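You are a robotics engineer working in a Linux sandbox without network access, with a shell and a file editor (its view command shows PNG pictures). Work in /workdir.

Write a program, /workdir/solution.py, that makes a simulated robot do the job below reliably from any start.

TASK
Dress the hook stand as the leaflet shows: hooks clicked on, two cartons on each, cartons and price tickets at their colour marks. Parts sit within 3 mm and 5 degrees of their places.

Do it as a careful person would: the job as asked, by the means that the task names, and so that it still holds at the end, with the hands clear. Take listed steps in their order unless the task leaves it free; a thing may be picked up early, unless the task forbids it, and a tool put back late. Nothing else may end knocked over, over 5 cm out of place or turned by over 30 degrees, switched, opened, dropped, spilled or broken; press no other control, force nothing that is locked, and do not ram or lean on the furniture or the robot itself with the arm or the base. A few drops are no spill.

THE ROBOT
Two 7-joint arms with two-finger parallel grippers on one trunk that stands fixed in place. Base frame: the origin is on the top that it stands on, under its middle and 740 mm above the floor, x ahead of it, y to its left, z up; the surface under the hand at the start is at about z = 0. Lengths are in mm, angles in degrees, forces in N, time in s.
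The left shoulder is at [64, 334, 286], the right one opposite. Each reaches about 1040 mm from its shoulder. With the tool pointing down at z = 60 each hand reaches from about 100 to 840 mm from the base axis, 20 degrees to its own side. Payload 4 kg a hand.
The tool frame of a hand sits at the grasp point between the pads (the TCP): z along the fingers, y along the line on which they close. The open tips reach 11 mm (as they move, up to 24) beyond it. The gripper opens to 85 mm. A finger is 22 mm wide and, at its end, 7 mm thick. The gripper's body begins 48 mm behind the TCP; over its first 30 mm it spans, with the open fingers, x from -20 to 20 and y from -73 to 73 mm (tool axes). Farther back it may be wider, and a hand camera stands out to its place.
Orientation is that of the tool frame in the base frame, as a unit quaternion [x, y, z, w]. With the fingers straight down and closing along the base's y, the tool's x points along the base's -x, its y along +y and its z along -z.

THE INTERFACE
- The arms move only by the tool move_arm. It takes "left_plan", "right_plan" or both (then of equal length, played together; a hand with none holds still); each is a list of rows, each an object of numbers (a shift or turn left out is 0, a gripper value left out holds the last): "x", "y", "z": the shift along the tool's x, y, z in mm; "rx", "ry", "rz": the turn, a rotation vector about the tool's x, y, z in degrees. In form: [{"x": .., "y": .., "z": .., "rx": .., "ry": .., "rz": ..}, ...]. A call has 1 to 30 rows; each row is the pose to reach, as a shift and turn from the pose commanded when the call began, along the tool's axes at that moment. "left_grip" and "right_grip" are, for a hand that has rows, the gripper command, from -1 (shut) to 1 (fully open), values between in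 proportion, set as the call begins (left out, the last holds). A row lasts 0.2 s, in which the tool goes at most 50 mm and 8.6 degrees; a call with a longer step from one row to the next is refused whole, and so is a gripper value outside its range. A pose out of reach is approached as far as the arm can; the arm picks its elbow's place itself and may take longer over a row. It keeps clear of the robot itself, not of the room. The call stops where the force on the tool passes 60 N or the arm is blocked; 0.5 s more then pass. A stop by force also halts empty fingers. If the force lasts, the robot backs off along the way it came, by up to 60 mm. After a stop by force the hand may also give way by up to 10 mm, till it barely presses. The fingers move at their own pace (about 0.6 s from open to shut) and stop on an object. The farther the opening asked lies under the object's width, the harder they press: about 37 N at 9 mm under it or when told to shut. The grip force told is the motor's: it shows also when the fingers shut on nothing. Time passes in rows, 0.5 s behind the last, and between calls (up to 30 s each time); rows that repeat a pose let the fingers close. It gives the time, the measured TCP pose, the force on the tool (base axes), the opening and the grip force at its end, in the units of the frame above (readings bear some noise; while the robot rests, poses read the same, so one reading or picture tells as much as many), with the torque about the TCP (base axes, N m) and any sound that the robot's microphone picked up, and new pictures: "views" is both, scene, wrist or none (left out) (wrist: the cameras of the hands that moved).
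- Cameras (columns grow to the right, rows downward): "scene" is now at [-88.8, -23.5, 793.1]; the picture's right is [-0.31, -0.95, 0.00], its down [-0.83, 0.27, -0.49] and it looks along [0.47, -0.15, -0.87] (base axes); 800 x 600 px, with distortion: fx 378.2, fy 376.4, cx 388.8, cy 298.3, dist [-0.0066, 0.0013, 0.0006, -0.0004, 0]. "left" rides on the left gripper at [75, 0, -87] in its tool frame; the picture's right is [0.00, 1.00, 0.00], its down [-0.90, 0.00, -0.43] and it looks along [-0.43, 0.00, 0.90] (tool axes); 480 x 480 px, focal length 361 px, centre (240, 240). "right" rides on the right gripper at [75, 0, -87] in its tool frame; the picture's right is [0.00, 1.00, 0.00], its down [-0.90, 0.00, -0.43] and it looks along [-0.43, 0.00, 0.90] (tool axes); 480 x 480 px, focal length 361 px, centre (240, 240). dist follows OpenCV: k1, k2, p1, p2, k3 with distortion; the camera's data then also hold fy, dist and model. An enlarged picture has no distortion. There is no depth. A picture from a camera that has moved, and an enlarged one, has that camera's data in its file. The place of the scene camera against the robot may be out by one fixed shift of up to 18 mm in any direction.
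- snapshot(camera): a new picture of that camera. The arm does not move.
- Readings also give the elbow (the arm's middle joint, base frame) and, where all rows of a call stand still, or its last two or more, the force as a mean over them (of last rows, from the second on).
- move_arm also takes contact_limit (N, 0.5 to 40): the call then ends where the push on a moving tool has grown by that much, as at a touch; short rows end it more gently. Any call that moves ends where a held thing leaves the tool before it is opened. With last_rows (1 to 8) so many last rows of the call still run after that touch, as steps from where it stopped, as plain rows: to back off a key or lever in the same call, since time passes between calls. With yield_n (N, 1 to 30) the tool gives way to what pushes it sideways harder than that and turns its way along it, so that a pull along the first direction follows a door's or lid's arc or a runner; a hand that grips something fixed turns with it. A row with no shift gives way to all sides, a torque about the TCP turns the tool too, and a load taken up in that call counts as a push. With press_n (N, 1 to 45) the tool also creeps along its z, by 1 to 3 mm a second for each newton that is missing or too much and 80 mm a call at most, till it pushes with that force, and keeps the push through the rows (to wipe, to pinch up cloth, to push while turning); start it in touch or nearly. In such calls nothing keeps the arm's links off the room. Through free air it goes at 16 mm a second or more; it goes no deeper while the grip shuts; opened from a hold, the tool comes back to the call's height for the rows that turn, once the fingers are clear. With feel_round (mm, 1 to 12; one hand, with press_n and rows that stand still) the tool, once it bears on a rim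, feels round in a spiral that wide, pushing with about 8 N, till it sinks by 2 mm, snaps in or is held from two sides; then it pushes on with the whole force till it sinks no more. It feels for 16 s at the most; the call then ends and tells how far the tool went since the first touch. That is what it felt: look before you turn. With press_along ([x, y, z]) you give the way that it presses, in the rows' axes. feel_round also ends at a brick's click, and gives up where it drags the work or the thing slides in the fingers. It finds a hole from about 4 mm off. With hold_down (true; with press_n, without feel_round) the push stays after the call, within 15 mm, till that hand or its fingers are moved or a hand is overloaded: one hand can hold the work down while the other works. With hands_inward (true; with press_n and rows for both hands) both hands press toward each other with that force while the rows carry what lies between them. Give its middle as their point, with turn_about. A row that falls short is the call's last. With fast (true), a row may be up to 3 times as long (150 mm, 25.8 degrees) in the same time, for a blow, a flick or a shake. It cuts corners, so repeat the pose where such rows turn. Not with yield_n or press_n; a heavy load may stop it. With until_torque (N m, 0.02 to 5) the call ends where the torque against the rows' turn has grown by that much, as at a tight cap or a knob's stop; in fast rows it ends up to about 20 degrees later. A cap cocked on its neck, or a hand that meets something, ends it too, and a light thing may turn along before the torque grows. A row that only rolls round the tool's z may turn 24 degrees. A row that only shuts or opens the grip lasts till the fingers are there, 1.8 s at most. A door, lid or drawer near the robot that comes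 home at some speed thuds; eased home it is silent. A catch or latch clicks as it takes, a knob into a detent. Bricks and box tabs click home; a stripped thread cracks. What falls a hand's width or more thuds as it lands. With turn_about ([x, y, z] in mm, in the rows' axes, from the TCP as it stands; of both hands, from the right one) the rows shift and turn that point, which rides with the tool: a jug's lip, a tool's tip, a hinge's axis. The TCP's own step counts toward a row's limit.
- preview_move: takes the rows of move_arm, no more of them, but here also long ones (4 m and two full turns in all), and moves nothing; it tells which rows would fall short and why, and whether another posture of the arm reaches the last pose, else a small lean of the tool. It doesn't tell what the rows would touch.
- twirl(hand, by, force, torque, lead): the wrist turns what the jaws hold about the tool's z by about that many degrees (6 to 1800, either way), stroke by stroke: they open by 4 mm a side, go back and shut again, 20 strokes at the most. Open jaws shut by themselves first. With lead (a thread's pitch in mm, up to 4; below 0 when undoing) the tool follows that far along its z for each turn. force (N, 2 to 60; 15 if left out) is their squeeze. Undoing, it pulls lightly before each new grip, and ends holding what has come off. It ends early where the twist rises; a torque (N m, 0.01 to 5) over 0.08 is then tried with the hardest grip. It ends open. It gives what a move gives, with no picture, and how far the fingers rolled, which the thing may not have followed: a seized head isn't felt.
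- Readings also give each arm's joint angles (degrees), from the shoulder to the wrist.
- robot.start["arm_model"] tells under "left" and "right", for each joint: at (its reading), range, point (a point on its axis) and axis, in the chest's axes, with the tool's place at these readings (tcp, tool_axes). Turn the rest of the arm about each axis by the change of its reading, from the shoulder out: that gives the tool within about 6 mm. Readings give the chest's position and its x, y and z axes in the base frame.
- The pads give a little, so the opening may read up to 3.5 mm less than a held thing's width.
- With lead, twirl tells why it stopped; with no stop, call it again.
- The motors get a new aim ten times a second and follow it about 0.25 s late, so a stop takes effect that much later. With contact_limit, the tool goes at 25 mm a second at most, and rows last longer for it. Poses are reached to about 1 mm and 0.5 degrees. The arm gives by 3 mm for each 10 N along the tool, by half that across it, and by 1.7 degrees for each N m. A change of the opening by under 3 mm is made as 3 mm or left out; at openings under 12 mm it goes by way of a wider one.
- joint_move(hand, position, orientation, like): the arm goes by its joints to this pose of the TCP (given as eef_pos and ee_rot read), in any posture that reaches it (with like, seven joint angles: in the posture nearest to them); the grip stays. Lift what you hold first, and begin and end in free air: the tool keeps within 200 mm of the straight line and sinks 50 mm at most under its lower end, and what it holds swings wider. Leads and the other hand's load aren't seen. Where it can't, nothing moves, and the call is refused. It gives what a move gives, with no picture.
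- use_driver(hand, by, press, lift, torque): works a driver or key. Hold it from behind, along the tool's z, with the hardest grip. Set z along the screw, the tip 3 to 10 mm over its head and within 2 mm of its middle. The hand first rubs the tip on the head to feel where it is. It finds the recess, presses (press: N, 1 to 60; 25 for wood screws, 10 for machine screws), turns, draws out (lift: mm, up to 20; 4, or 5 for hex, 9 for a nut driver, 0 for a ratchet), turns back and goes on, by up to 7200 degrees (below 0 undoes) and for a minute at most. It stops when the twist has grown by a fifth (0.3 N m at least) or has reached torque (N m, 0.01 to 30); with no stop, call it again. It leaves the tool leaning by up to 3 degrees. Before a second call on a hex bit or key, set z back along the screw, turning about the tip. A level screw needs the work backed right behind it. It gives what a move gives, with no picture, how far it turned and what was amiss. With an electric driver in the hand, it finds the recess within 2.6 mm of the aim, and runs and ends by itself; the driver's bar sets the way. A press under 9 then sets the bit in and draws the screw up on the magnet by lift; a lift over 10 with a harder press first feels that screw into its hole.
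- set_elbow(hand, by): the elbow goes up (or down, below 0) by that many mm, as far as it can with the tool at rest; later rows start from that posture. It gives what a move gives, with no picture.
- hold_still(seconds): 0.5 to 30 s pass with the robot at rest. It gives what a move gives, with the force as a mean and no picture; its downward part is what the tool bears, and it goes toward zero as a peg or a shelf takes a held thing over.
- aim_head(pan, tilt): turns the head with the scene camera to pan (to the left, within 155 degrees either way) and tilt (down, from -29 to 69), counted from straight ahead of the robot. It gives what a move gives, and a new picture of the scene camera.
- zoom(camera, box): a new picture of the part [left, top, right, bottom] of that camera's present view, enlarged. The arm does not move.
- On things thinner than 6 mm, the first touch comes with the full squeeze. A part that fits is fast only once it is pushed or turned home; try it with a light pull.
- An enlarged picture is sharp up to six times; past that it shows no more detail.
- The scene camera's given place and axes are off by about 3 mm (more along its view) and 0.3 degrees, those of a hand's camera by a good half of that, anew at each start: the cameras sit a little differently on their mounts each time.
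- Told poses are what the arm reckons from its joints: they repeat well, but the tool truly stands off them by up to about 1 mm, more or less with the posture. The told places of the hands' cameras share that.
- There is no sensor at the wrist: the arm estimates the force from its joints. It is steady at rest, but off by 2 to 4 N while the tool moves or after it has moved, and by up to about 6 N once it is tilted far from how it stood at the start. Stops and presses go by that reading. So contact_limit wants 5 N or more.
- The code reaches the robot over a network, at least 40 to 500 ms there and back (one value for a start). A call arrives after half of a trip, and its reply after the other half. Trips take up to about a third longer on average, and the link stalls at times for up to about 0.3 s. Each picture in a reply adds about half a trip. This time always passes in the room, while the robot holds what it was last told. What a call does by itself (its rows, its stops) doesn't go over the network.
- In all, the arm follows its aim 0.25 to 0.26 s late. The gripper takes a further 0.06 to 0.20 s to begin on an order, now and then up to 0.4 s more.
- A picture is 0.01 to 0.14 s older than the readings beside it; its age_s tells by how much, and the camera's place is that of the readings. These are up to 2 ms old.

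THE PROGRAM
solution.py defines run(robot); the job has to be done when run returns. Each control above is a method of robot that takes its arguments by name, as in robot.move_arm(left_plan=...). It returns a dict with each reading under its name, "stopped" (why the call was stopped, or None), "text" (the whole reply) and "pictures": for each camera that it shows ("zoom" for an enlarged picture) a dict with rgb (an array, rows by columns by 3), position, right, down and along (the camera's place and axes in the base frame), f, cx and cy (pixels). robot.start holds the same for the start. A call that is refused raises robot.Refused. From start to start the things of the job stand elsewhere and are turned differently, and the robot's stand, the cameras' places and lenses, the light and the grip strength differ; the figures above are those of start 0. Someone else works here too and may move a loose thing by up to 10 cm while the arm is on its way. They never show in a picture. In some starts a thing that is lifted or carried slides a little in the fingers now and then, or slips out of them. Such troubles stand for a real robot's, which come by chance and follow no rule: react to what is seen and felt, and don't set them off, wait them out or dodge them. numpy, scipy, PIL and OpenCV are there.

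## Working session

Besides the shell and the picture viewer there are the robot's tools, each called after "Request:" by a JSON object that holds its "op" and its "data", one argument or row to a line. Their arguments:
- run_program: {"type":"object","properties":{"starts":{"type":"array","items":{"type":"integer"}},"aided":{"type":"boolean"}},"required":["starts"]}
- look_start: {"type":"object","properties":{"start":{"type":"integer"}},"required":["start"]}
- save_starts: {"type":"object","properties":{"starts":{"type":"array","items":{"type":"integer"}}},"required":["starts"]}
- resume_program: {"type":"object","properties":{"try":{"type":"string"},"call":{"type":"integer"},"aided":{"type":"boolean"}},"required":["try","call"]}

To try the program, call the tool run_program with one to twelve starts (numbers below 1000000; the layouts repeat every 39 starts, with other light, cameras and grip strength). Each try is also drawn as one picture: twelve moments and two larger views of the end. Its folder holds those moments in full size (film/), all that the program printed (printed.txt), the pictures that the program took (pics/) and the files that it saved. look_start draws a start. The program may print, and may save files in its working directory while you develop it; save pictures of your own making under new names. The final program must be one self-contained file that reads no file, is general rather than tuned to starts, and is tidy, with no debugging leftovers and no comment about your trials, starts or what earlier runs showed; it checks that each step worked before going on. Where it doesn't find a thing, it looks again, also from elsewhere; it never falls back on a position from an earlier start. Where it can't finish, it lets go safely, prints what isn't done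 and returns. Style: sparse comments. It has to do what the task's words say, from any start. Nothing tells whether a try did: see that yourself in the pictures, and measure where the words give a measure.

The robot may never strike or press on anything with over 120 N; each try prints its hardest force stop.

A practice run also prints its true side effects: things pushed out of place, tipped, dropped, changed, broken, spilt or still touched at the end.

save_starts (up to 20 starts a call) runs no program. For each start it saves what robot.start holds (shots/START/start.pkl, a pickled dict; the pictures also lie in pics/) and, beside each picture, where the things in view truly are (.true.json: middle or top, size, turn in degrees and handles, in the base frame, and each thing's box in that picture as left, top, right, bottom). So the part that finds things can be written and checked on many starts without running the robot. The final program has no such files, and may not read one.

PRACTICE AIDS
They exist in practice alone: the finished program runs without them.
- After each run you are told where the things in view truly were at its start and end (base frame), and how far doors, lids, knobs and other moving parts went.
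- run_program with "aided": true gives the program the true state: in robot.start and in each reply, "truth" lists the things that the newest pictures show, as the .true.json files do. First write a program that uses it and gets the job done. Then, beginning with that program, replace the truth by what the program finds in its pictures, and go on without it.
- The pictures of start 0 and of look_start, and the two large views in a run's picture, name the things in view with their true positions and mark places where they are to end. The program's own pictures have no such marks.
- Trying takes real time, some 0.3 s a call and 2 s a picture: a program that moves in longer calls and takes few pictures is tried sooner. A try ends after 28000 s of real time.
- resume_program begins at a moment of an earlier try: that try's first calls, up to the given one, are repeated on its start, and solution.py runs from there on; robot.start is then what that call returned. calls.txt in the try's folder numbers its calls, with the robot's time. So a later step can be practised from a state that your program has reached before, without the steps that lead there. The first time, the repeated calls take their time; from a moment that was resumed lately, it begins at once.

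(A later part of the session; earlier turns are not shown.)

```bash
cd /workdir && cat src/b_sight.py src/c_arm.py
```

```text
# ---------------------------------------------------------------- seeing

# Each paint's wedge in log-chroma, counted from the table's colour: direction, where it begins, narrowness.
HUES = {"red": (2, 0.18, 1.2), "green": (-150, 0.14, 0.75), "blue": (122, 0.36, 1.2), "yellow": (-80, 0.28, 1.2)}
GAMMA = 2.2
PRINT_STROKE = 4.0
FAINT_EDGE = 0.02
NOTHING = Boxes([])
CORNERS = np.array(list(itertools.product((-1, 1), repeat=3)), float)
Fit = namedtuple("Fit", "X support seen fill")


def ramp(value, low, high):
    return np.clip((value - low) / (high - low), 0, 1)


def camera_of(picture):
    axes = np.stack([picture["right"], picture["down"], picture["along"]], 1)
    return frame(picture["position"], Rotation.from_matrix(axes).as_matrix())


def twist(d):
    return frame(d[:3], Rotation.from_rotvec(d[3:6], degrees=True).as_matrix())


def doubled(v):
    """Directions with their angles doubled, so that their sense doesn't count."""
    return np.stack([v[..., 0] ** 2 - v[..., 1] ** 2, 2 * v[..., 0] * v[..., 1]], -1)


def sample(image, uv):
    flat = (uv.reshape(len(uv), -1, 2) - 0.5).astype(np.float32)
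    return cv2.remap(image, flat, None, cv2.INTER_LINEAR).reshape(uv.shape[:-1] + image.shape[2:])


class View:
    """A picture with its camera's pose, the paints in it and the hand that hides part of it."""

    def __init__(self, picture, camera, balance=None, hand=np.zeros((0, 4))):
        self.camera, self.hand = camera, hand
        self.focal = np.array([picture["f"], picture.get("fy", picture["f"])], float)
        self.centre = np.array([picture["cx"], picture["cy"]], float)
        self.rgb = picture["rgb"].astype(np.float32)
        if picture.get("dist") is not None:
            K = np.array([[self.focal[0], 0, self.centre[0]], [0, self.focal[1], self.centre[1]], [0, 0, 1]])
            self.rgb = cv2.undistort(self.rgb, K, np.array(picture["dist"], float))
        self.size = np.array(self.rgb.shape[1::-1])
        r, g, b = cv2.split(np.log(cv2.GaussianBlur(self.rgb, (0, 0), 0.8) + 4))
        tones = np.dstack([r - g, b - g, g])
        self.balance = self.table_tone(tones) if balance is None else balance
        self.u, self.v, self.light = cv2.split(tones - self.balance)
        self.paints = {}

    def table_tone(self, tones):
        """The commonest tone on the top round the robot."""
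        rows, columns = np.mgrid[0:self.size[1]:4, 0:self.size[0]:4].reshape(2, -1)
        x, y, _ = self.ground(np.stack([columns, rows], 1)).T
        tones = tones[rows, columns]
        tones = tones[(np.abs(x - 150) < 300) & (np.abs(y) < 800) & (tones[:, 2] > math.log(60))]
        counts, us, vs = np.histogram2d(tones[:, 0], tones[:, 1], bins=100, range=[[-1, 1], [-1, 1]])
        i, j = np.unravel_index(cv2.GaussianBlur(counts, (0, 0), 1).argmax(), counts.shape)
        near = np.hypot(tones[:, 0] - us[i] - 0.01, tones[:, 1] - vs[j] - 0.01) < 0.05
        return np.median(tones[near], axis=0)

    def toward(self, angle):
        c, s = math.cos(math.radians(angle)), math.sin(math.radians(angle))
        return self.u * c + self.v * s, np.abs(self.v * c - self.u * s)

    def paint(self, name):
        if name not in self.paints:
            if name in HUES:
                direction, start, narrowness = HUES[name]
                along, across = self.toward(direction)
                share = ramp(along - narrowness * across, start - 0.1, start + 0.06)
            elif name == "stand":
                share = 1 - self.paint("table")
            else:
                along, across = self.toward(112)
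                if name == "table":
                    share = ramp(along, 0.08, 0.04) * ramp(along, -0.24, -0.16) * ramp(across, 0.09, 0.05)
                else:
                    share = ramp(along, 0.04, 0.09) * ramp(along, 0.4, 0.3) * ramp(across, 0.13, 0.08)
                share = share * ramp(self.light, -1.5, -1.1)
            self.paints[name] = share.astype(np.float32)
        return self.paints[name]

    def body(self, paint):
        """What may be a thing of this paint; at a glancing angle blue looks grey."""
        return np.maximum(self.paint(paint), 0.7 * self.paint("metal")) if paint == "blue" else self.paint(paint)

    def grain(self):
        """Which way the picture's edges run. Bright metal takes on any colour, so it is known by this."""
        image = cv2.GaussianBlur(np.log(self.rgb + 25), (0, 0), 0.7)
        du, dv = (cv2.Sobel(image, cv2.CV_32F, *order, scale=1 / 8) for order in ((1, 0), (0, 1)))
        field = doubled(np.stack([dv, -du], -1)).mean(2)
        return field / (np.linalg.norm(field, axis=2, keepdims=True) + FAINT_EDGE ** 2)

    @property
    def eye(self):
        return self.camera[:3, 3]

    def project(self, points):
        local = (points - self.eye) @ self.camera[:3, :3]
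        depth = np.maximum(local[..., 2], 1.0)
        return self.centre + self.focal * local[..., :2] / depth[..., None], depth

    def ground(self, uv, z=0.0):
        flat = (uv - self.centre) / self.focal
        ray = flat @ self.camera[:3, :2].T + self.camera[:3, 2]
        return self.eye + ray * ((z - self.eye[2]) / np.minimum(ray[..., 2:], -1e-3))

    def shows(self, points, blocks=NOTHING, border=6):
        """Which points lie in the picture with neither the hand nor a block before them."""
        uv, depth = self.project(points)
        ok = np.all((uv > border) & (uv < self.size - border), axis=1) & (depth > 20)
        ok[ok] = ~blocks.crossed(self.eye, points[ok], 0.995, -0.4)
        way, balls = points[ok] - self.eye, self.hand[:, :3] - self.eye
        nearest = np.clip(balls @ unit(way).T, 0, np.linalg.norm(way, axis=1))
        miss = (balls ** 2).sum(1)[:, None] - 2 * nearest * (balls @ unit(way).T) + nearest ** 2
        ok[ok] = ~(miss < (self.hand[:, 3:] + 0.6) ** 2).any(0)
        return ok

    def outline(self, boxes):
        """Polygons in the picture that together cover these boxes."""
        projected = (self.project(carry(F, CORNERS * half)) for F, half in boxes)
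        return [cv2.convexHull(uv.astype(np.float32))[:, 0] for uv, depth in projected if depth.min() > 20]

    def mask(self, polygons, corner=(0, 0), size=None):
        image = np.zeros(tuple((self.size if size is None else size)[::-1]), np.uint8)
        for polygon in polygons:
            cv2.fillPoly(image, [np.int32(np.clip(polygon - corner - 0.5, -9000, 9000) * 16)], 1, shift=4)
        return image

    def contour(self, shape, X, blocks=None):
        """Points on the shape's edges that face the camera (with `blocks`: and aren't hidden), the way across
        each edge, and whether it is a crease."""
        eye = carry(inv(X), self.eye)
        sight = unit(shape.points - eye)
        facing = [(face * sight).sum(1) < -0.04 for face in (shape.face_a, shape.face_b)]
        aside = unit(np.cross(shape.along, sight))
        corner, crease = shape.face_a + shape.face_b, facing[0] & facing[1]
        aside *= np.sign(shape.side + (corner * aside).sum(1))[:, None]
        keep = (facing[0] | facing[1] | (shape.side != 0)) & (np.abs((shape.along * sight).sum(1)) < 0.95)
        keep[keep] = ~shape.drawn.crossed(eye, shape.points[keep], 0.997, -0.3)
        if blocks is not None:
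            keep[keep] = self.shows(carry(X, shape.points[keep]), blocks)
        points = shape.points + shape.radius[:, None] * (np.where(crease[:, None], unit(corner), aside) - corner)
        P, along = carry(X, points[keep]), shape.along[keep] @ X[:3, :3].T
        uv = self.project(P)[0]
        return P, aside[keep] @ X[:3, :3].T, crease[keep], uv, unit(self.project(P + along)[0] - uv)

    def edges(self, shape, X, paint, reach, blocks, alike=NOTHING):
        """For each visible point on the shape's edges, the picture's edges within `reach` mm across it.
        Outer edges are those with neither the shape itself nor a thing of like paint behind them."""
        P, aside, crease, uv, tangent = self.contour(shape, X, blocks)
        if len(P) < 4:
            return None
        outer = ~crease & ~Boxes(shape.drawn.at(X)).crossed(self.eye, P + 1.2 * aside, 9.0)
        backed = alike.crossed(self.eye, P + 2 * aside, 9.0)
        normal = tangent[:, ::-1] * (-1, 1)
        scale = ((self.project(P + aside)[0] - uv) * normal).sum(1)
        normal, scale = normal * np.sign(scale)[:, None], np.abs(scale)
        n = math.ceil(2 * (reach * np.median(scale) + 1)) + 5
        steps = np.arange(-n, n + 1) / 2
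        taps = uv[:, None] + steps[:, None] * normal[:, None]
        colour = sum(sample(self.rgb, taps + t * tangent[:, None]) for t in (-1.3, 0, 1.3)) / 3
        colour = colour.mean((1, 2), keepdims=True).clip(20) ** (1 - GAMMA) * colour ** GAMMA / GAMMA
        slope = np.sqrt(((colour[:, 6:-2] - colour[:, 2:-6]) ** 2).mean(2))
        table = sample(self.paint("table"), taps)
        onto_table = table[:, 8:] * (1 - table[:, :-8])
        if paint in HUES:
            own, body = sample(self.paint(paint), taps), sample(self.body(paint), taps)
            leaves = np.max([own[:, :-8] * (1 - own[:, 8:]), body[:, :-8] - body[:, 8:], 0.7 * onto_table], axis=0)
            lettering = sample(self.paint(paint), taps + (PRINT_STROKE * scale[:, None] * normal)[:, None])[:, 4:-4]
            leaves *= 1 - 0.8 * lettering * ~backed[:, None]
            within = 0.5 * body[:, :-8] * body[:, 8:]
            gate = np.maximum(leaves * outer[:, None], within * (backed | ~outer)[:, None])
        else:
            gate = np.where(outer[:, None], 0.5 * (1 - table[:, :-8] * table[:, 8:] * 0.6 + onto_table), 0.5)
        left, middle, right = slope[:, :-2], slope[:, 1:-1], slope[:, 2:]
        strength = ((middle > left) & (middle >= right)) * ramp(middle, 3, 7) * middle / (middle + 10) * gate[:, 1:-1]
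        offset = steps[5:-5] + 0.25 * np.clip((right - left) / np.maximum(2 * middle - left - right, 1e-3), -1, 1)
        best = np.argsort(-strength, axis=1)[:, :5]
        offset, strength = (np.take_along_axis(a, best, 1) for a in (offset, strength))
        return P, aside, offset / scale[:, None], strength, np.hypot(0.35 / scale, 0.25 + 0.5 * crease), outer & ~backed

    def fill(self, shape, X, paint, blocks):
        """Own paint less bare table over the shape's visible faces; for metal, how well the edges run along its own."""
        if paint == "metal":
            *_, uv, tangent = self.contour(shape, X, blocks)
            return (sample(self.grain, uv) * doubled(tangent)).sum(1) if len(uv) else np.zeros(0)
        points = carry(X, shape.inner)
        points = points[self.shows(points, blocks)]
        if not len(points):
            return np.zeros(0)
        uv = self.project(points)[0]
        return sample(self.body(paint), uv) - sample(self.paint("table"), uv)


def levers(F, points, ways):
    """How far the points go along their ways for each mm and degree of a twist in the frame F."""
    return np.hstack([ways @ F[:3, :3], np.radians(np.cross(points - F[:3, 3], ways) @ F[:3, :3])])


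def fit(shape, paint, X, views, spread, reach=5.0, about=None, blocks=NOTHING, alike=NOTHING, mount=None):
    """The pose near X (within `spread`, as a twist in the frame `about`) that lays the shape's edges on
    those in the views. With `mount`, the spread of the camera's seat, the views' cameras are set right too."""
    F = frame(carry(X, shape.middle)) if about is None else about
    prior = 1 / np.array([*spread, *(mount or ())], float) ** 2
    total, start, cameras = np.zeros(len(prior)), X, [view.camera for view in views]
    while True:
        found = [(view, view.edges(shape, X, paint, max(reach, 2.0), blocks, alike)) for view in views]
        found = [(view, e) for view, e in found if e is not None]
        if not found:
            return Fit(X, 0.0, 0, 0.0)
        offset, strength, noise, outer = (np.concatenate([e[i] for _, e in found]) for i in range(2, 6))
        if reach < 0.6:
            break
        J = np.vstack([np.hstack([levers(F, *e[:2])] + [-levers(view.camera, *e[:2])] * bool(mount))
                       for view, e in found])
        share = min(1.0, 40 * len(found) / len(J))
        step = np.zeros(len(prior))
        for width in (0.8, 0.7, 0.6, 0.5, 0.45):
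            sigma = np.hypot(width * reach, noise)
            pull = strength * np.exp(-0.5 * ((offset - (J @ step)[:, None]) / sigma[:, None]) ** 2)
            mass = pull.sum(1)
            weight = share * mass / (mass + 0.25) / np.hypot(0.25 * reach, noise) ** 2
            target = (pull * offset).sum(1) / (mass + 1e-9)
            step = np.linalg.solve(J.T @ (J * weight[:, None]) + np.diag(prior), J.T @ (weight * target) - prior * total)
        total += step
        X = F @ twist(total) @ inv(F) @ start
        if mount:
            for view, camera in zip(views, cameras):
                view.camera = camera @ twist(total[6:])
        reach *= 0.55
    met = ((strength > 0.2) & (np.abs(offset) < 0.4 + 2 * noise[:, None])).any(1)
    fill = np.concatenate([view.fill(shape, X, paint, blocks) for view, _ in found])
    return Fit(X, met[outer].sum() / max(outer.sum(), 8), int(outer.sum()), fill.mean() if len(fill) else 0.0)


def paint_stencil(shape, X, view, slack):
    """The silhouette and, counting against, a ring round it; with the place of its corner in the picture."""
    polygons = view.outline(shape.drawn.at(X))
    corners = np.vstack(polygons)
    low = np.floor(corners.min(0)).astype(int) - 3 * slack - 1
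    inside = view.mask(polygons, low, np.ceil(corners.max(0)).astype(int) + 3 * slack + 2 - low)
    ring = cv2.dilate(inside, disc(3 * slack)) - cv2.dilate(inside, disc(slack))
    return np.dstack([inside / max(inside.sum(), 1), ring / -max(float(ring.sum()), 1)]), low


def grain_stencil(shape, X, view, _):
    *_, uv, tangent = view.contour(shape, X)
    low, pixels = uv.min(0).astype(int), uv.astype(int)
    stencil = np.zeros((*(pixels.max(0) - low + 1)[::-1], 2))
    np.add.at(stencil, tuple((pixels - low).T[::-1]), doubled(tangent) / len(uv))
    return stencil, low


def disc(radius):
    return cv2.getStructuringElement(cv2.MORPH_ELLIPSE, (2 * radius + 1,) * 2)


def match(shape, paint, view, poses, radius, hidden=0.0, count=3):
    """Slide each pose's stencil over the picture, up to `radius` mm each way; the best poses first."""
    scale = view.focal[0] / view.project(carry(poses[0], shape.middle))[1]
    slack, span = max(1, round(2.2 * scale)), int(radius * scale) + 1
    if paint == "metal":
        make, evidence = grain_stencil, cv2.GaussianBlur(view.grain * np.atleast_3d(np.float32(1 - hidden)), (0, 0), 0.8 * scale)
    else:
        body = (view.body(paint) - view.paint("table")) * (1 - hidden)
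        make = paint_stencil
        evidence = np.dstack([0.3 * body + 0.7 * cv2.dilate(body, disc(slack)), view.paint(paint) * (1 - hidden)])
    results = []
    for X in poses:
        if view.project(carry(X, shape.hull))[1].min() < 80:
            continue
        stencil, low = make(shape, X, view, slack)
        window = cv2.warpAffine(evidence, np.float32([[1, 0, span - low[0]], [0, 1, span - low[1]]]),
                                tuple(n + 2 * span for n in stencil.shape[1::-1]), flags=cv2.INTER_NEAREST)
        _, score, _, at = cv2.minMaxLoc(cv2.matchTemplate(window, stencil.astype(np.float32), cv2.TM_CCORR))
        middle = carry(X, shape.middle)
        results.append((score, moved(X, view.ground(view.project(middle)[0] + at - span, middle[2]) - middle)))
    best = []
    for score, X in sorted(results, key=lambda r: -r[0]):
        if len(best) < count and all(shape.differs(X, other) > 14 for _, other in best):
            best.append((score, X))
    return best


def merit(result):
    return result.support + 0.5 * min(result.fill, 0.7)


def same_print(old, new, face):
    """Whether the print on this box lies on the same pixels in both views."""
    inside = cv2.erode(old.mask(old.outline([face])), np.ones((13, 13))) > 0
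    if inside.sum() < 300:
        return False
    a, b = (np.log(view.rgb.mean(2) + 10) for view in (old, new))
    a, b = (cv2.GaussianBlur(image, (0, 0), 1) - cv2.GaussianBlur(image, (0, 0), 4) for image in (a, b))
    likeness = {shift: np.corrcoef(a[inside], np.roll(b, shift, (0, 1))[inside])[0, 1]
                for shift in itertools.product((0, -1, 1, -3, 3), repeat=2)}
    return max(likeness, key=likeness.get) == (0, 0) and likeness[0, 0] > 0.4


def right_way_up(view, X):
    """The pose of a ticket that lies face up, turned so that the blank strip is at its foot."""
    strips = (carry(X, list(itertools.product([1.5], range(-20, 21), range(z, z + 8)))) for z in (4, 27))
    foot, head = (sample(view.rgb, view.project(strip)[0]).mean(1).std() for strip in strips)
    return X @ pose(z=38, roll=180) if foot > head else X
# ---------------------------------------------------------------- moving

def paced(way, step, turn=8.0):
    """The way cut into equal rows, its first pose left out."""
    costs = [max(d / step, a / turn, 1e-6) for d, a in map(apart, way, way[1:])]
    marks = np.concatenate([[0], np.cumsum(costs)])
    places = np.interp(np.linspace(0, marks[-1], math.ceil(marks[-1]) + 1)[1:], marks, range(len(way)))
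    return [between(way[int(s)], way[min(int(s) + 1, len(way) - 1)], s % 1) for s in places]


class Arm:
    """Sends one arm its rows, keeps track of its tool and takes its pictures."""

    def __init__(self, robot, side):
        self.robot, self.side = robot, side
        self.reach = Reach(robot.start["arm_model"][side], np.array(robot.start["chest position"]))
        self.seats, self.trim, self.mount, self.view = [], np.eye(4), CAMERA, None
        self.heard = ""
        self.take_in(robot.start)
        self.aim = self.tool

    def take_in(self, reply):
        self.reply = reply
        self.tool = frame(self.read("eef_pos"), Rotation.from_quat(self.read("ee_rot")).as_matrix())
        self.gap = float(self.read("finger_gap"))

    def read(self, name):
        return np.array(self.reply[f"{self.side}_{name}"], float)

    def call(self, control, **arguments):
        try:
            self.take_in(getattr(self.robot, control)(**arguments))
        except self.robot.Refused as refusal:
            raise Trouble(str(refusal)) from refusal
        self.heard += "".join(text for text in self.reply["text"].splitlines() if text.startswith("heard"))
        self.aim = self.tool

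    def holding(self):
        return self.read("finger_force") > 4 and self.gap > 1.2

    def develop(self):
        """The camera's place is told more finely than the tool's, so the tool is taken from it."""
        picture = self.reply["pictures"][self.side]
        camera = camera_of(picture)
        seat = inv(CAMERA) @ inv(self.tool) @ camera
        self.seats.append([*seat[:3, 3], *Rotation.from_matrix(seat[:3, :3]).as_rotvec(degrees=True)])
        self.mount = CAMERA @ twist(np.mean(self.seats, axis=0)) @ self.trim
        camera = camera @ self.trim
        self.aim = self.tool = camera @ inv(self.mount)
        self.view = View(picture, camera, self.view and self.view.balance, self.fingers_at(self.tool, self.gap))
        return self.view

    @staticmethod
    def fingers_at(tool, gap):
        balls = hand_balls(round(gap, 1))
        balls = balls[balls[:, 2] > -90]
        return np.column_stack([carry(tool, balls[:, :3]), balls[:, 3]])

    def foresee(self, tool):
        """The geometry of the view that the camera would have there."""
        view = copy.copy(self.view)
        view.camera, view.hand = tool @ self.mount, self.fingers_at(tool, FULL_GAP)
        return view

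    def go(self, *legs, step=45.0, opening=None, look=False, touch=None):
        """Go along the legs, each a pose or a way. Tells whether a touch of `touch` N ended the move."""
        rows = []
        for leg in legs:
            last = rows[-1] if rows else self.aim
            rows += rows[-1:] + paced([last, *np.reshape(leg, (-1, 4, 4))], step)
        rows += rows[-1:] * (look and touch is None)
        calls = math.ceil(len(rows) / 30)
        for n, chunk in enumerate(np.array_split(np.array(rows), calls), 1):
            order = {f"{self.side}_plan": [self.row(M) for M in chunk]}
            if opening is not None:
                order[f"{self.side}_grip"] = float(np.clip(2 * opening / FULL_GAP - 1, -1, 1))
            if touch is not None:
                order["contact_limit"] = touch
            if look and n == calls:
                order["views"] = "wrist"
            self.call("move_arm", **order)
            stopped = self.reply["stopped"]
            if stopped and touch is not None and "as was asked" in stopped:
                return True
            if stopped:
                raise Trouble(stopped)
            self.aim = chunk[-1]
        if look:
            self.develop()
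        return False

    def row(self, M):
        step = inv(self.aim) @ M
        values = [*step[:3, 3], *Rotation.from_matrix(step[:3, :3]).as_rotvec(degrees=True)]
        return dict(zip(("x", "y", "z", "rx", "ry", "rz"), map(float, values)))

    def fingers(self, opening):
        self.go(self.aim, opening=opening)

    def fold(self, M):
        """Go by the joints to this pose, with the elbow up; where that is refused, again from nearer by."""
        goal = dict(position=M[:3, 3].tolist(), orientation=Rotation.from_matrix(M[:3, :3]).as_quat().tolist(),
                    like=self.reach.solve(M)[0][0].tolist())
        for _ in range(4):
            with contextlib.suppress(Trouble):
                return self.call("joint_move", hand=self.side, **goal)
            self.go(moved(self.tool, (M - self.tool)[:3, 3] / 4))
        raise Trouble(f"the {self.side} arm can't change its posture")

    def sag(self):
        """How far the elbow stands from its highest place."""
        return np.linalg.norm(self.reach.solve(self.tool)[2][0] - self.read("elbow"))

    def lift_elbow(self):
        self.call("set_elbow", hand=self.side, by=200)

    def wait(self):
        self.call("hold_still", seconds=1.0)
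```

```bash
cd /workdir && cat src/d_world.py
```

```text
# ---------------------------------------------------------------- what stands where

CELL = 20.0
GRID = np.stack(np.meshgrid(np.arange(-700, 900, CELL), np.arange(-1300, 1300, CELL), [0.0], indexing="ij"), -1)[:, :, 0]
CELLS = GRID.reshape(-1, 3)
RESTING, LEANING = (5, 5, 0.7, 0.5, 0.5, 8), (6, 6, 5, 8, 8, 8)
HEAD_POLE = [box((-50, 50), (-48, 48), (0, 90)), box((-110, 82), (-30, 30), (80, 120)),
             box((-110, 22), (-25, 25), (115, 850))]


class Part:
    """X is its pose if known; `on_stand` the same against the stand that bears it; `job` is set once it sits right."""

    def __init__(self, shape, paint):
        self.shape, self.paint = shape, paint
        self.X = self.on_stand = self.job = self.last_seen = None
        self.range, self.spread = math.inf, RESTING

    def forget(self):
        self.last_seen = self.last_seen if self.X is None else self.middle
        self.X = self.on_stand = self.job = None

    @property
    def middle(self):
        return carry(self.X, self.shape.middle)

    def boxes(self):
        return self.shape.solid.at(self.X) + pocket(self.shape, self.X)


def pocket(shape, X):
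    """The rack's pocket round the foot of a ticket that stands in it."""
    return POCKET.at(X) if shape is TICKET and X[2, 2] > 0.9 and abs(X[2, 3] - RACK_FLOOR) < 2.5 else []


def lies_flat(shape, X):
    return shape is TICKET and X[2, 0] > 0.8


def find_stand(view, spots, blocks=NOTHING):
    """The stand, in any turn, with its middle near one of these spots."""
    hits = []
    for spot in spots:
        poses = [pose(*spot, 0, yaw) @ pose(-STAND.middle[0]) for yaw in range(0, 360, 15)]
        hits += match(STAND, "stand", view, poses, 70, count=2)
    hits = sorted(hits, key=lambda hit: -hit[0])[:8]
    fits = [fit(STAND, "stand", X, [view], (30, 30, 6, 0.3, 0.3, 12), 20, blocks=blocks) for _, X in hits]
    return max(fits, key=merit, default=Fit(None, 0.0, 0, 0.0))


class World:
    def __init__(self, stand, own_base, other_base):
        self.stand = stand
        self.parts = [Part(HOOK, "metal") for _ in STATIONS]
        self.parts += [Part(shape, colour) for shape in (CARTON, CARTON, TICKET) for colour in COLOURS]
        self.own_base = [box((-48, 48), (-48, 48), (0, 345), pose(*own_base[:2]))]
        self.robot = HEAD_POLE + [box((-48, 48), (-48, 48), (0, 170), pose(*other_base[:2])),
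                                  box((-130, 55), (-95, 95), (170, 800), pose(*other_base[:2]))]
        self.bare = np.zeros(GRID.shape[:2], np.uint8)
        self.unsearched = np.ones(len(CELLS))
        self.top, self.room, self.strangers, self.hints, self.colours = None, [], [], [], ()

    def known(self, without=()):
        return [part for part in self.parts if part.X is not None and part not in without]

    def things(self, without=()):
        return [b for part in self.known(without) for b in part.boxes()]

    def obstacles(self, without=()):
        fixed = self.robot + self.own_base + self.room + self.strangers
        return Boxes(STAND.solid.at(self.stand) + self.things(without) + fixed)

    def screens(self, without=()):
        """What may stand between a camera and a part."""
        seen = [b for part in self.known(without) for b in part.shape.drawn.at(part.X) + pocket(part.shape, part.X)]
        return seen + STAND.solid.at(self.stand) + HEAD_POLE + self.own_base

    def alike(self, part):
        """What else has this part's paint."""
        boxes = [b for other in self.known([part]) if other.paint == part.paint for b in other.shape.drawn.at(other.X)]
        return Boxes(boxes + [mark for mark, colour in zip(Boxes(MARKS).at(self.stand), self.colours) if colour == part.paint])

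    def set_stand(self, S):
        self.stand = S
        for part in self.parts:
            if part.on_stand is not None:
                part.X = S @ part.on_stand

    def marks(self, views, S):
        """For each station, how much of each colour its mark shows, summed over the points in view; and their number."""
        shown, count = np.zeros((len(STATIONS), len(COLOURS))), np.zeros(len(STATIONS))
        blocks = Boxes(self.things() + STAND.solid.at(S))
        for view, (i, (F, half)) in itertools.product(views, enumerate(MARKS)):
            points = carry(S @ F, [(x * half[0], y * half[1], 1) for x in (-0.5, 0.5) for y in np.linspace(-0.85, 0.85, 7)])
            uv = view.project(points[view.shows(points, blocks)])[0]
            if len(uv):
                shown[i] += [sample(view.paint(colour), uv).sum() for colour in COLOURS]
                count[i] += len(uv)
        return shown, count

    def depth_on_top(self, points):
        """How far inside the top's outline the points lie."""
        low, high = self.top
        return np.minimum(points[..., :2] - low, high - points[..., :2]).min(-1)

    def chart(self, view):
        """Note where this view shows bare table; from that, the top's outline and what else stands on it."""
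        self.unsearched[self.in_sight(view)] *= 0.1
        uv, depth = view.project(CELLS)
        paint = cv2.blur(view.paint("table") * ramp(view.light, -0.9, -0.6), (7, 7))
        bare = view.shows(CELLS) & (depth < 1100) & (sample(paint, uv) > 0.93)
        self.bare |= bare.reshape(self.bare.shape)
        _, labels, stats, _ = cv2.connectedComponentsWithStats(
            cv2.morphologyEx(self.bare, cv2.MORPH_OPEN, np.ones((3, 3))), connectivity=4)
        top = np.isin(labels, 1 + np.flatnonzero(stats[1:, cv2.CC_STAT_AREA] > 60))
        rows, columns = np.flatnonzero(top.sum(1) > 14), np.flatnonzero(top.sum(0) > 5)
        if not len(rows) or not len(columns):
            return
        low, high = GRID[rows[0], columns[0], :2] - CELL / 2, GRID[rows[-1], columns[-1], :2] + CELL / 2
        self.top = low, high
        far, tall = 3000, (-100, 2000)
        self.room = [box((-far, low[0]), (-far, far), tall), box((-far, far), (-far, low[1] - 170), tall),
                     box((-far, far), (high[1] + 170, far), tall)]
        unseen = (self.depth_on_top(GRID) > 0) & (self.bare == 0)
        explained = Boxes(STAND.solid.at(self.stand) + self.things() + self.robot + self.own_base)
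        unseen &= ~explained.crossed(np.array([0, 0, 1e6]), CELLS, 1.0, 25.0).reshape(unseen.shape)
        unseen = cv2.morphologyEx(np.uint8(unseen), cv2.MORPH_OPEN, np.ones((5, 5)))
        unseen = cv2.morphologyEx(unseen, cv2.MORPH_CLOSE, np.ones((7, 7)))
        self.strangers = []
        for x, row in zip(GRID[:, 0, 0], unseen):
            ends = GRID[0, :, 1][np.flatnonzero(np.diff(row, prepend=0))].reshape(-1, 2) - CELL / 2
            self.strangers += [box((x - CELL / 2, x + CELL / 2), ys, (0, 280)) for ys in ends]

    def in_sight(self, view, spots=CELLS + (0, 0, 20)):
        """The spots at which this view would show a part well."""
        near = np.linalg.norm(spots - view.eye, axis=1) < 570
        near[near] = view.shows(spots[near], Boxes(self.screens()), 40)
        return near

    def likely(self, parts):
        """How much each cell is worth searching for these parts."""
        worth, spots = np.full(len(CELLS), 0.01), []
        for part in parts:
            spots += [(part.last_seen, 10, 90)] * (part.last_seen is not None)
            worth += self.unsearched / len(parts)
            spots += [(spot, weight, 40) for paint, spot, weight in self.hints if paint == part.paint]
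            spots += [(other.middle, 5, 50) for other in self.known()
                      if part.shape is TICKET and pocket(other.shape, other.X)]
        for spot, weight, spread in spots:
            worth += weight * np.exp(-np.linalg.norm((CELLS - spot)[:, :2], axis=1) / spread)
        taken = Boxes(self.robot + self.own_base + self.strangers).crossed(np.array([0, 0, 1e6]), CELLS)
        return worth * (self.depth_on_top(CELLS) > 0) * np.where(taken, 0.3, 1.0)

    def measure(self, part, X, views, reach=6.0, spread=None):
        blocks = Boxes(self.screens([part]) + pocket(part.shape, X))
        result = fit(part.shape, part.paint, X, views, spread or part.spread, reach, blocks=blocks, alike=self.alike(part))
        if lies_flat(part.shape, result.X) and views[-1].shows(carry(result.X, TICKET.hull), blocks).mean() > 0.7:
            return result._replace(X=right_way_up(views[-1], result.X))
        return result

    def check(self, view, skip=()):
        """Measure anew the loose parts in this view, and forget those that have gone."""
        for part in self.known(skip):
            distance = np.linalg.norm(part.middle - view.eye)
            if part.on_stand is not None or distance > 600 or not view.shows(part.middle[None], border=0)[0]:
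                continue
            result = self.measure(part, part.X, [view], 3.0)
            if not is_sound(result, part.shape):
                result = max(result, self.measure(part, part.X, [view], 7.0), key=merit)
            gone = result.fill < (0.15 if part.shape is HOOK else -0.4) or distance < 330 and result.support < 0.4
            if is_sound(result, part.shape):
                if distance < min(part.range + 30, 350) or part.shape.differs(part.X, result.X) > 7:
                    part.X, part.range = result.X, distance
            elif gone and result.seen > 25 and shows_face(view, part.shape, part.X):
                note("  lost", part.paint, six(part.X), np.round(result[1:], 2))
                part.forget()

    def search(self, views, skip=(), fallen=False):
        """Look in the last view for the parts whose places aren't known; each find must agree with all the views."""
        view = views[-1]
        for paint in (*COLOURS, "metal"):
            wanted = [part for part in self.parts if part.paint == paint and part.X is None and part not in skip]
            any_side = fallen or any(part.last_seen is not None for part in wanted)
            self.hints = [hint for hint in self.hints if hint[0] != paint or not self.in_sight(view, hint[1][None])[0]]
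            for spot in self.blobs(view, paint) if wanted else ():
                hidden = self.explained(view, paint)
                if not wanted or sample(hidden, spot[None])[0] > 0.5:
                    continue
                kinds = {part.shape: part for part in wanted}.values()
                found = [(result, part) for part in kinds for result in self.identify(views, part, spot, hidden, any_side)]
                if not found:
                    self.hints += [(paint, view.ground(spot, 25.0), 1)] * (paint in HUES)
                    continue
                result, part = max(found, key=lambda pair: merit(pair[0]) + 0.06 * (pair[0].X[2, 2] > 0.9))
                middle = carry(result.X, part.shape.middle)
                if any_side and part.shape is not CARTON and parallax(facing(views, part.shape, result.X), middle) < 18:
                    note("  glimpsed", len(part.shape.points), paint, six(result.X), np.round(result[1:], 2))
                    self.hints.append((paint, middle, 60))
                    continue
                part.X, part.range = result.X, np.linalg.norm(middle - view.eye)
                part.spread = RESTING if part.shape.is_level(part.X) else LEANING
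                wanted.remove(part)
                note("  found", len(part.shape.points), paint, six(part.X), np.round(result[1:], 2))

    def explained(self, view, paint):
        """The pixels that known things account for."""
        boxes = [b for part in self.known() if paint in ("metal", part.paint) for b in part.shape.solid.at(part.X)]
        boxes += Boxes(MARKS).at(self.stand)
        if paint == "metal":
            boxes += STAND.solid.at(self.stand)[1:] + HEAD_POLE[:2] + self.own_base
        return cv2.dilate(view.mask(view.outline(boxes)), np.ones((7, 7))).astype(np.float32)

    def blobs(self, view, paint):
        """Patches that could be a part of this paint: their middles, the plainest first."""
        free = 1 - self.explained(view, paint)
        if paint == "metal":
            painted = cv2.dilate(sum(view.paint(colour) for colour in COLOURS).clip(0, 1), disc(4))
            sharp = ramp(np.linalg.norm(view.grain, axis=2), 0.6, 0.9) * free * (1 - painted)
            scale = view.focal[0] / view.eye[2]
            density = cv2.GaussianBlur(sharp, (0, 0), 17 * scale)
            peaks = (density == cv2.dilate(density, np.ones((int(50 * scale),) * 2))) & (density > 0.15)
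            middles, worth = np.argwhere(peaks)[:, ::-1] + 0.5, density[peaks]
            spots = view.ground(middles, 12.0)
            worth *= view.shows(spots)
        else:
            patches = cv2.morphologyEx(np.uint8(view.paint(paint) * free > 0.5), cv2.MORPH_CLOSE, np.ones((5, 5)))
            _, _, stats, middles = cv2.connectedComponentsWithStats(patches)
            middles = middles[1:] + 0.5
            spots = view.ground(middles, 25.0)
            area = stats[1:, cv2.CC_STAT_AREA] * (view.project(spots)[1] / view.focal[0]) ** 2
            worth = np.minimum(area, 900) * (area > 130) * (area < 16000)
        distance = np.linalg.norm(spots - view.eye, axis=1)
        worth *= (distance < 650) * (self.depth_on_top(spots) > -30) / distance ** 2
        worth *= np.where(view.shows(spots, border=30), 1, 0.1)
        ranked = (i for i in np.argsort(-worth) if worth[i] > 0)
        return [middles[i] for i in ranked if self.floor(spots[i]) or table_round(view, spots[i], (50, 65)) > 0.2][:8]

    def floor(self, spot):
        x, y, _ = carry(inv(self.stand), spot)
        return PLATE if -35 < x < 135 and abs(y) < 190 else 0.0

    def identify(self, views, part, spot, hidden, fallen):
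        """Resting poses in which the part may be the patch at this spot of the last view."""
        view, shape, hits = views[-1], part.shape, []
        floor = self.floor(view.ground(spot, PLATE))
        rests = [raised(rest, floor) for rest in (shape.rests if fallen else shape.rests[:1])]
        if shape is TICKET and not floor and table_round(view, view.ground(spot, 25.0), (12, 24, 34)) < 0.55:
            rests[0] = raised(rests[0], RACK_FLOOR)
        for rest in rests:
            x, y, _ = view.ground(spot, carry(rest, shape.middle)[2])
            yaws = range(0, 360 // len(shape.twins) if rest[2, 2] > 0.9 else 360, 6 if shape is HOOK else 12)
            hits += match(shape, part.paint, view, [pose(x, y, 0, yaw) @ rest for yaw in yaws], 38, hidden, 2 if fallen else 4)
        for score, X in hits:
            if score < 0.35:
                continue
            X = self.measure(part, X, [view], 3.0 if shape is HOOK else 6.0, RESTING).X
            if facing(views, shape, X):
                near = [v for v in views if np.linalg.norm(v.eye - X[:3, 3]) < 620]
                result = self.measure(part, X, near, 4.0, RESTING)
                if fallen and result.support < 0.85:
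                    result = max(result, self.measure(part, X, near, 6.0, LEANING), key=merit)
                if is_sound(result, shape):
                    yield result


def facing(views, shape, X):
    """The views that show the whole of a part."""
    return [v for v in views if np.linalg.norm(v.eye - X[:3, 3]) < 620 and v.shows(carry(X, shape.hull)).mean() > 0.85]


def shows_face(view, shape, X):
    """A ticket can't be measured edge on."""
    return shape is not TICKET or abs(unit(carry(inv(X), view.eye) - shape.middle)[0]) > 0.25


def parallax(views, point):
    rays = unit(np.array([view.eye for view in views]) - point)
    return math.degrees(math.acos(min((rays @ rays.T).min(), 1.0)))


def table_round(view, spot, radii):
    """The share of bare table on these rings round a spot."""
    rings = np.array([pose(*spot[:2], 4, yaw) @ (r, 0, 0, 1) for r in radii for yaw in range(0, 360, 12)])[:, :3]
    rings = rings[view.shows(rings)]
    return sample(view.paint("table"), view.project(rings)[0]).mean() if len(rings) else 0.0


def is_sound(result, shape):
    """Whether a fit is good enough to tell a new find."""
    if shape is HOOK:
        return result.support + result.fill > 1.25 and result.fill > 0.5 and result.seen > 90
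    return result.support > 0.62 and merit(result) > 0.92 and result.seen > 40


def is_likely(result, shape):
    """Whether a fit is good enough to confirm a part where it is expected."""
    return result.support > 0.5 and result.fill > (0.45 if shape is HOOK else 0.2)
```

```bash
cd /workdir && cat src/e_plan.py
```

```text
# ---------------------------------------------------------------- planning

Hold = namedtuple("Hold", "tool width cost")
Job = namedtuple("Job", "name step shape paint goal near")
Descent = namedtuple("Descent", "ease opening way")
Plan = namedtuple("Plan", "worth part X hold descent spot")
LAYER = 100.0
TABLE = box((-3000, 3000), (-3000, 3000), (-100, 0))
RELEASE = {HOOK: 12.0, CARTON: 9.0, TICKET: 9.0}
HOOK_LET_GO = 12.0


def holds(shape, width, centre, depth, leans, best=None, turn=0.0, cost=0.0):
    """Tool poses in a part's frame with the tips `depth` beyond the centre and the camera on either side."""
    balls, found = hand_balls(width + 6), []
    for lean, back in itertools.product(leans, (0, 1)):
        tool = pose(*centre, yaw=turn, pitch=lean, roll=180) @ pose(z=depth - tip_reach(width), yaw=180 * back)
        if shape.solid.clearance(carry(tool, balls[:, :3]), balls[:, 3]) > 1:
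            found.append(Hold(tool, width, cost if best is None else cost + abs(lean - best) / 5 + 4 * back))
    return found


def flat_holds(leans, best=None):
    """For a ticket that lies on its face: the fingers' lower corners reach down to what it lies on."""
    found = []
    for lean in leans:
        sine, cosine = math.sin(math.radians(lean)), math.cos(math.radians(lean))
        z = 19 + min(17 * cosine / 0.6, 14) - 11 * sine * min(cosine / 0.6, 1)
        found += holds(TICKET, 50, (11 * abs(cosine) - 1.7, 0, z), 0, [lean], best, cost=6)
    return found


def loop_holds(leans):
    """For a hook with no room round its clip: by the loop, the fingers' lower corners down on the table."""
    return [hold for s, lean in itertools.product((35, 55), leans)
            for hold in holds(HOOK, 20, carry(LOOP, (s, 0, 11 * abs(math.sin(math.radians(lean))) - WIRE)), 0, [lean - WIRE_SLOPE])]


ROUND = np.arange(-180, 180, 4.0)
FITTING = {HOOK: holds(HOOK, 30, (1.2, 0, 24), 3.7, np.arange(-5, 45, 2.5), 20),
           CARTON: holds(CARTON, 54, (1, 0, 60), 12, np.arange(15, 46, 2.5), 20)
           + holds(CARTON, 54, (3, 0, 54), 6, np.arange(35, 53, 2.5), 45, cost=7),
           TICKET: holds(TICKET, 50, (0, 0, 31), 7.8, np.arange(17.5, 50, 2.5), 30)}
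FLAT = flat_holds(np.arange(35, 56, 2.5), 47.5)
ANY = {HOOK: [*holds(HOOK, 30, (0, 0, 20), 4, ROUND), *holds(HOOK, 14.3, (0, 0, 22), 4, ROUND, turn=90),
              *loop_holds((25, 32, 39, 46, -25, -32))],
       CARTON: [*holds(CARTON, 54, (0, 0, 58), 12, ROUND), *holds(CARTON, 54, (0, 0, 50), 1, ROUND),
                *holds(CARTON, 22, (0, 0, 56), 12, ROUND, turn=90)],
       TICKET: [*holds(TICKET, 50, (0, 0, 31), 7.8, ROUND),
                *(hold for y in (-14, 0, 14) for hold in holds(TICKET, 3, (0, y, 32), 8, ROUND, turn=90))]}
ANY_FLAT = flat_holds(np.arange(40, 126, 5))


def hanging(x, y):
    """A carton that hangs by its eye this far out on a seated hook."""
    top = carry(LOOP, (0, 0, WIRE))[2] + (x - LOOP[0, 3]) * math.tan(math.radians(WIRE_SLOPE))
    return pose(x, y, HOOK_SEAT + top - EYE_TOP)


def jobs_for(colours):
    """The leaflet's steps: each part's goal on the stand, and the pose from which it is fitted."""
    stations = list(zip(STATIONS, colours))
    jobs = [Job(f"hook at the {colour} mark", 0, HOOK, "metal", pose(0, y, HOOK_SEAT), pose(0, y, HOOK_SEAT + 35))
            for y, colour in stations]
    for step, x, row in zip((1, 2), CARTON_X, ("back", "front")):
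        jobs += [Job(f"{row} {colour} carton", step, CARTON, colour, hanging(x, y), raised(hanging(HOOK_TIP + 16, y), 3.5))
                 for y, colour in stations]
    return jobs + [Job(f"{colour} ticket", 3, TICKET, colour, pose(SLOT_X, y, PLATE), pose(SLOT_X, y, SLOT_TOP + 9))
                   for y, colour in stations]


def load_balls(shape, in_hand):
    return np.column_stack([carry(in_hand, shape.hull), np.full(len(shape.hull), 2.0)])


def lowest(tools, balls):
    return (carry(tools, balls[:, :3])[..., 2] - balls[:, 3]).min(-1)


def hover(tool, balls, margin=15.0):
    """The tool straight above this pose, clear of the parts on the table."""
    return raised(tool, max(LAYER + margin - lowest(tool, balls), 50))


def poses_along(way, step=15.0):
    return np.array([way[0], *(M for A, B in zip(way, way[1:]) for M in line(A, B, step))])


class Planner:
    """Finds poses and ways that keep the arm, the hand and its load clear of everything known."""

    def __init__(self, reach, world, without=()):
        self.reach, self.world, self.without = reach, world, without
        self.obstacles = Boxes([*world.obstacles(without), TABLE])
        self.tall = Boxes(HEAD_POLE + world.room + world.strangers + STAND.solid.at(world.stand))

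    def gap(self, tools, balls):
        tools = np.reshape(tools, (-1, 4, 4))
        return min(self.obstacles.clearance(carry(tools, balls[:, :3]), balls[:, 3]),
                   self.tall.clearance(self.reach.links(tools), 50.0))

    def arc(self, A, B, balls, loaded):
        """The lowest clear arc from A to B, above all that may stand on the table; with a load, not beyond the top."""
        ends = np.array([A, B])
        room = min(2.0, self.reach.room(ends) - 1)
        floor = min(LAYER + 5, lowest(ends, balls).min() - 3)
        inside = min(60.0, self.world.depth_on_top(ends[:, :3, 3]).min()) - 10
        tight = [self.gap(end, balls) - 2 for end in ends]
        options = itertools.product((0, 30, 70, 120, 180, 260), (0, 60, -60, 130, -130, 220, -220))
        best = None
        for rise, bulge in sorted(options, key=lambda o: o[0] + 0.4 * abs(o[1])):
            way = self.reach.arc(A, B, ends[:, 2, 3].max() + rise, 3.0, bulge)
            if self.reach.room(way) < room or lowest(way, balls).min() < floor:
                continue
            away = np.linalg.norm(way[:, None, :3, 3] - ends[:, :3, 3], axis=2)
            margins = np.minimum(20.0, (tight + 0.1 * away).min(1))
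            if all(self.gap(M, balls) > margin for M, margin in zip(way, margins)):
                if not loaded or self.world.depth_on_top(way[:, :3, 3]).min() > inside:
                    return way
                best = way if best is None else best
        return best

    def route(self, A, B, balls, loaded, came_from):
        """One arc from A to B; or else arcs by way of a pose high before the shoulder, or of where the hand came from."""
        x, y, _ = self.reach.shoulder
        home = pose(x + 360, y, 400, roll=180)
        arc = functools.cache(lambda i, j: self.arc(stops[i], stops[j], balls, loaded))
        stops = A, B, home, came_from, raised(A, 90), raised(B, 90)
        for by in ((), (2,), (3,), (4, 5), (3, 2), (4, 2, 5)):
            pairs = list(zip((0, *by), (*by, 1)))
            if all(self.gap(stops[i], balls) > 10 for i in by) and all(arc(*pair) is not None for pair in pairs):
                return [arc(*pair) for pair in pairs]
        raise Trouble("there is no clear way")

    def descent(self, tool, width, load, extras=(22, 16, 10)):
        """How easily (up to 8; impossible below 1) the hand gets to this pose and takes the load away,
        with the opening and the way out: straight up, or first back along the fingers."""
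        best = Descent(-math.inf, 0.0, None)
        snug = min(0.0, self.obstacles.clearance(carry(tool, load[:, :3]), load[:, 3])) - 1.5
        for back, extra in itertools.product((0, 60, 130), extras):
            balls = hand_balls(min(width + extra, FULL_GAP))
            ease = min(self.reach.room(tool) + 1, 8.0)
            ease = min(ease, self.gap(tool, balls)) if ease > 1 else ease
            if ease < -8:
                break
            if ease <= max(best.ease, 0):
                continue
            way = [tool, raised(tool, 14), raised(tool, 14) @ pose(z=-back)] if back else [tool]
            way.append(hover(way[-1], balls))
            poses = poses_along(way)
            ease = min(ease, self.reach.room(poses) + 1, self.gap(poses, balls))
            ease *= (0.8 + 0.2 * extra / extras[0]) * (0.9 if back else 1)
            if ease > best.ease and self.obstacles.clearance(carry(poses, load[:, :3]), load[:, 3]) > snug:
                best = Descent(ease, width + extra, way)
            if best.ease > 5:
                break
        return best

    def taking(self, shape, X, hold, **how):
        return self.descent(X @ hold.tool, hold.width, load_balls(shape, inv(hold.tool)), **how)

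    def gate(self, job, tool):
        """The tool above the job's place, with the part clear of the whole stand."""
        return raised(self.world.stand @ job.near @ tool, RAIL_TOP + 25 - job.near[2, 3])

    def fitting(self, job, hold):
        """How easily the hand brings a part to its place and lets go."""
        S = self.world.stand
        near, goal = S @ job.near @ hold.tool, raised(S @ job.goal @ hold.tool, HOOK_LET_GO * (job.shape is HOOK))
        way = poses_along([self.gate(job, hold.tool), near, goal], 25)
        room = min(self.reach.room(way), 8.0)
        return room if room < 0 else min(room, 3 * self.gap(way, hand_balls(hold.width + RELEASE[job.shape])))

    def direct(self, part, X, job):
        """The best hold by which a part that lies at X goes straight to its place."""
        shape, best = part.shape, None
        for hold in sorted(FLAT if lies_flat(shape, X) else FITTING[shape], key=lambda h: h.cost):
            if best is not None and best.worth > 24 - hold.cost:
                break
            for Y in (X @ twin for twin in shape.twins):
                descent = self.taking(shape, Y, hold)
                fitting = self.fitting(job, hold) if descent.ease > 2.2 else 0
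                worth = 2 * descent.ease + fitting - hold.cost
                if fitting > 2 and (best is None or worth > best.worth):
                    best = Plan(worth, part, Y, hold, descent, None)
        return best

    def free_spots(self, near):
        """Bare places with room round them, the handiest first."""
        world, cells = self.world, GRID[::2, ::2].reshape(-1, 3)
        bare = cv2.erode(world.bare, np.ones((3, 3)))[::2, ::2].ravel() > 0
        out = np.linalg.norm((cells - self.reach.shoulder)[:, :2], axis=1)
        cells = cells[bare & (world.depth_on_top(cells) > 70) & (out > 250) & (out < 620)]
        things = world.obstacles(self.without)
        cost = [np.linalg.norm(cell - near) / 15 + abs(np.linalg.norm((cell - self.reach.shoulder)[:2]) - 420) / 8
                - things.clearance(cell[None] + (0, 0, 30), 50.0) for cell in cells]
        return cells[np.argsort(cost)[:25]]

    def parking(self, part, hold, rest, spots, job):
        """Where the part, so held, can be set down on this side; if upright, so that it goes on from there to the job."""
        if (rest @ hold.tool)[2, 2] > -0.6:
            return None
        for cell, yaw in itertools.product(spots, (0, 25, -25, 180, 155, -155, 50, -50, 90, -90)):
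            Y = pose(*cell, yaw + heading(self.world.stand)) @ rest
            ease = self.taking(part.shape, raised(Y, 8), hold, extras=(14,)).ease
            if ease > 5 and lowest(Y @ hold.tool, hand_balls(hold.width)) > -1.5:
                onward = self.direct(part, Y, job) if job and rest[2, 2] > 0.9 else None
                if not job or rest[2, 2] < 0.9 or onward is not None and onward.worth > 16:
                    return Y
        return None

    def shifting(self, part, job):
        """A hold by which the part can be set down elsewhere, upright if that can be, and so be taken anew."""
        shape, X = part.shape, part.X
        takes = [(self.taking(shape, X, hold), hold) for hold in (ANY_FLAT if lies_flat(shape, X) else ANY[shape])
                 if (X @ hold.tool)[2, 2] < -0.3]
        takes = sorted((take for take in takes if take[0].ease > 1),
                       key=lambda take: 3 * (X @ take[1].tool)[2, 2] - take[0].ease)
        spots = self.free_spots(part.middle) if takes else ()
        for rest in shape.rests:
            for descent, hold in [take for take in takes if (rest @ take[1].tool)[2, 2] < -0.6][:10]:
                spot = self.parking(part, hold, rest, spots, job)
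                if spot is not None:
                    return Plan(2 * descent.ease - (14 if rest[2, 2] > 0.9 else 24), part, X, hold, descent, spot)
        return None
```

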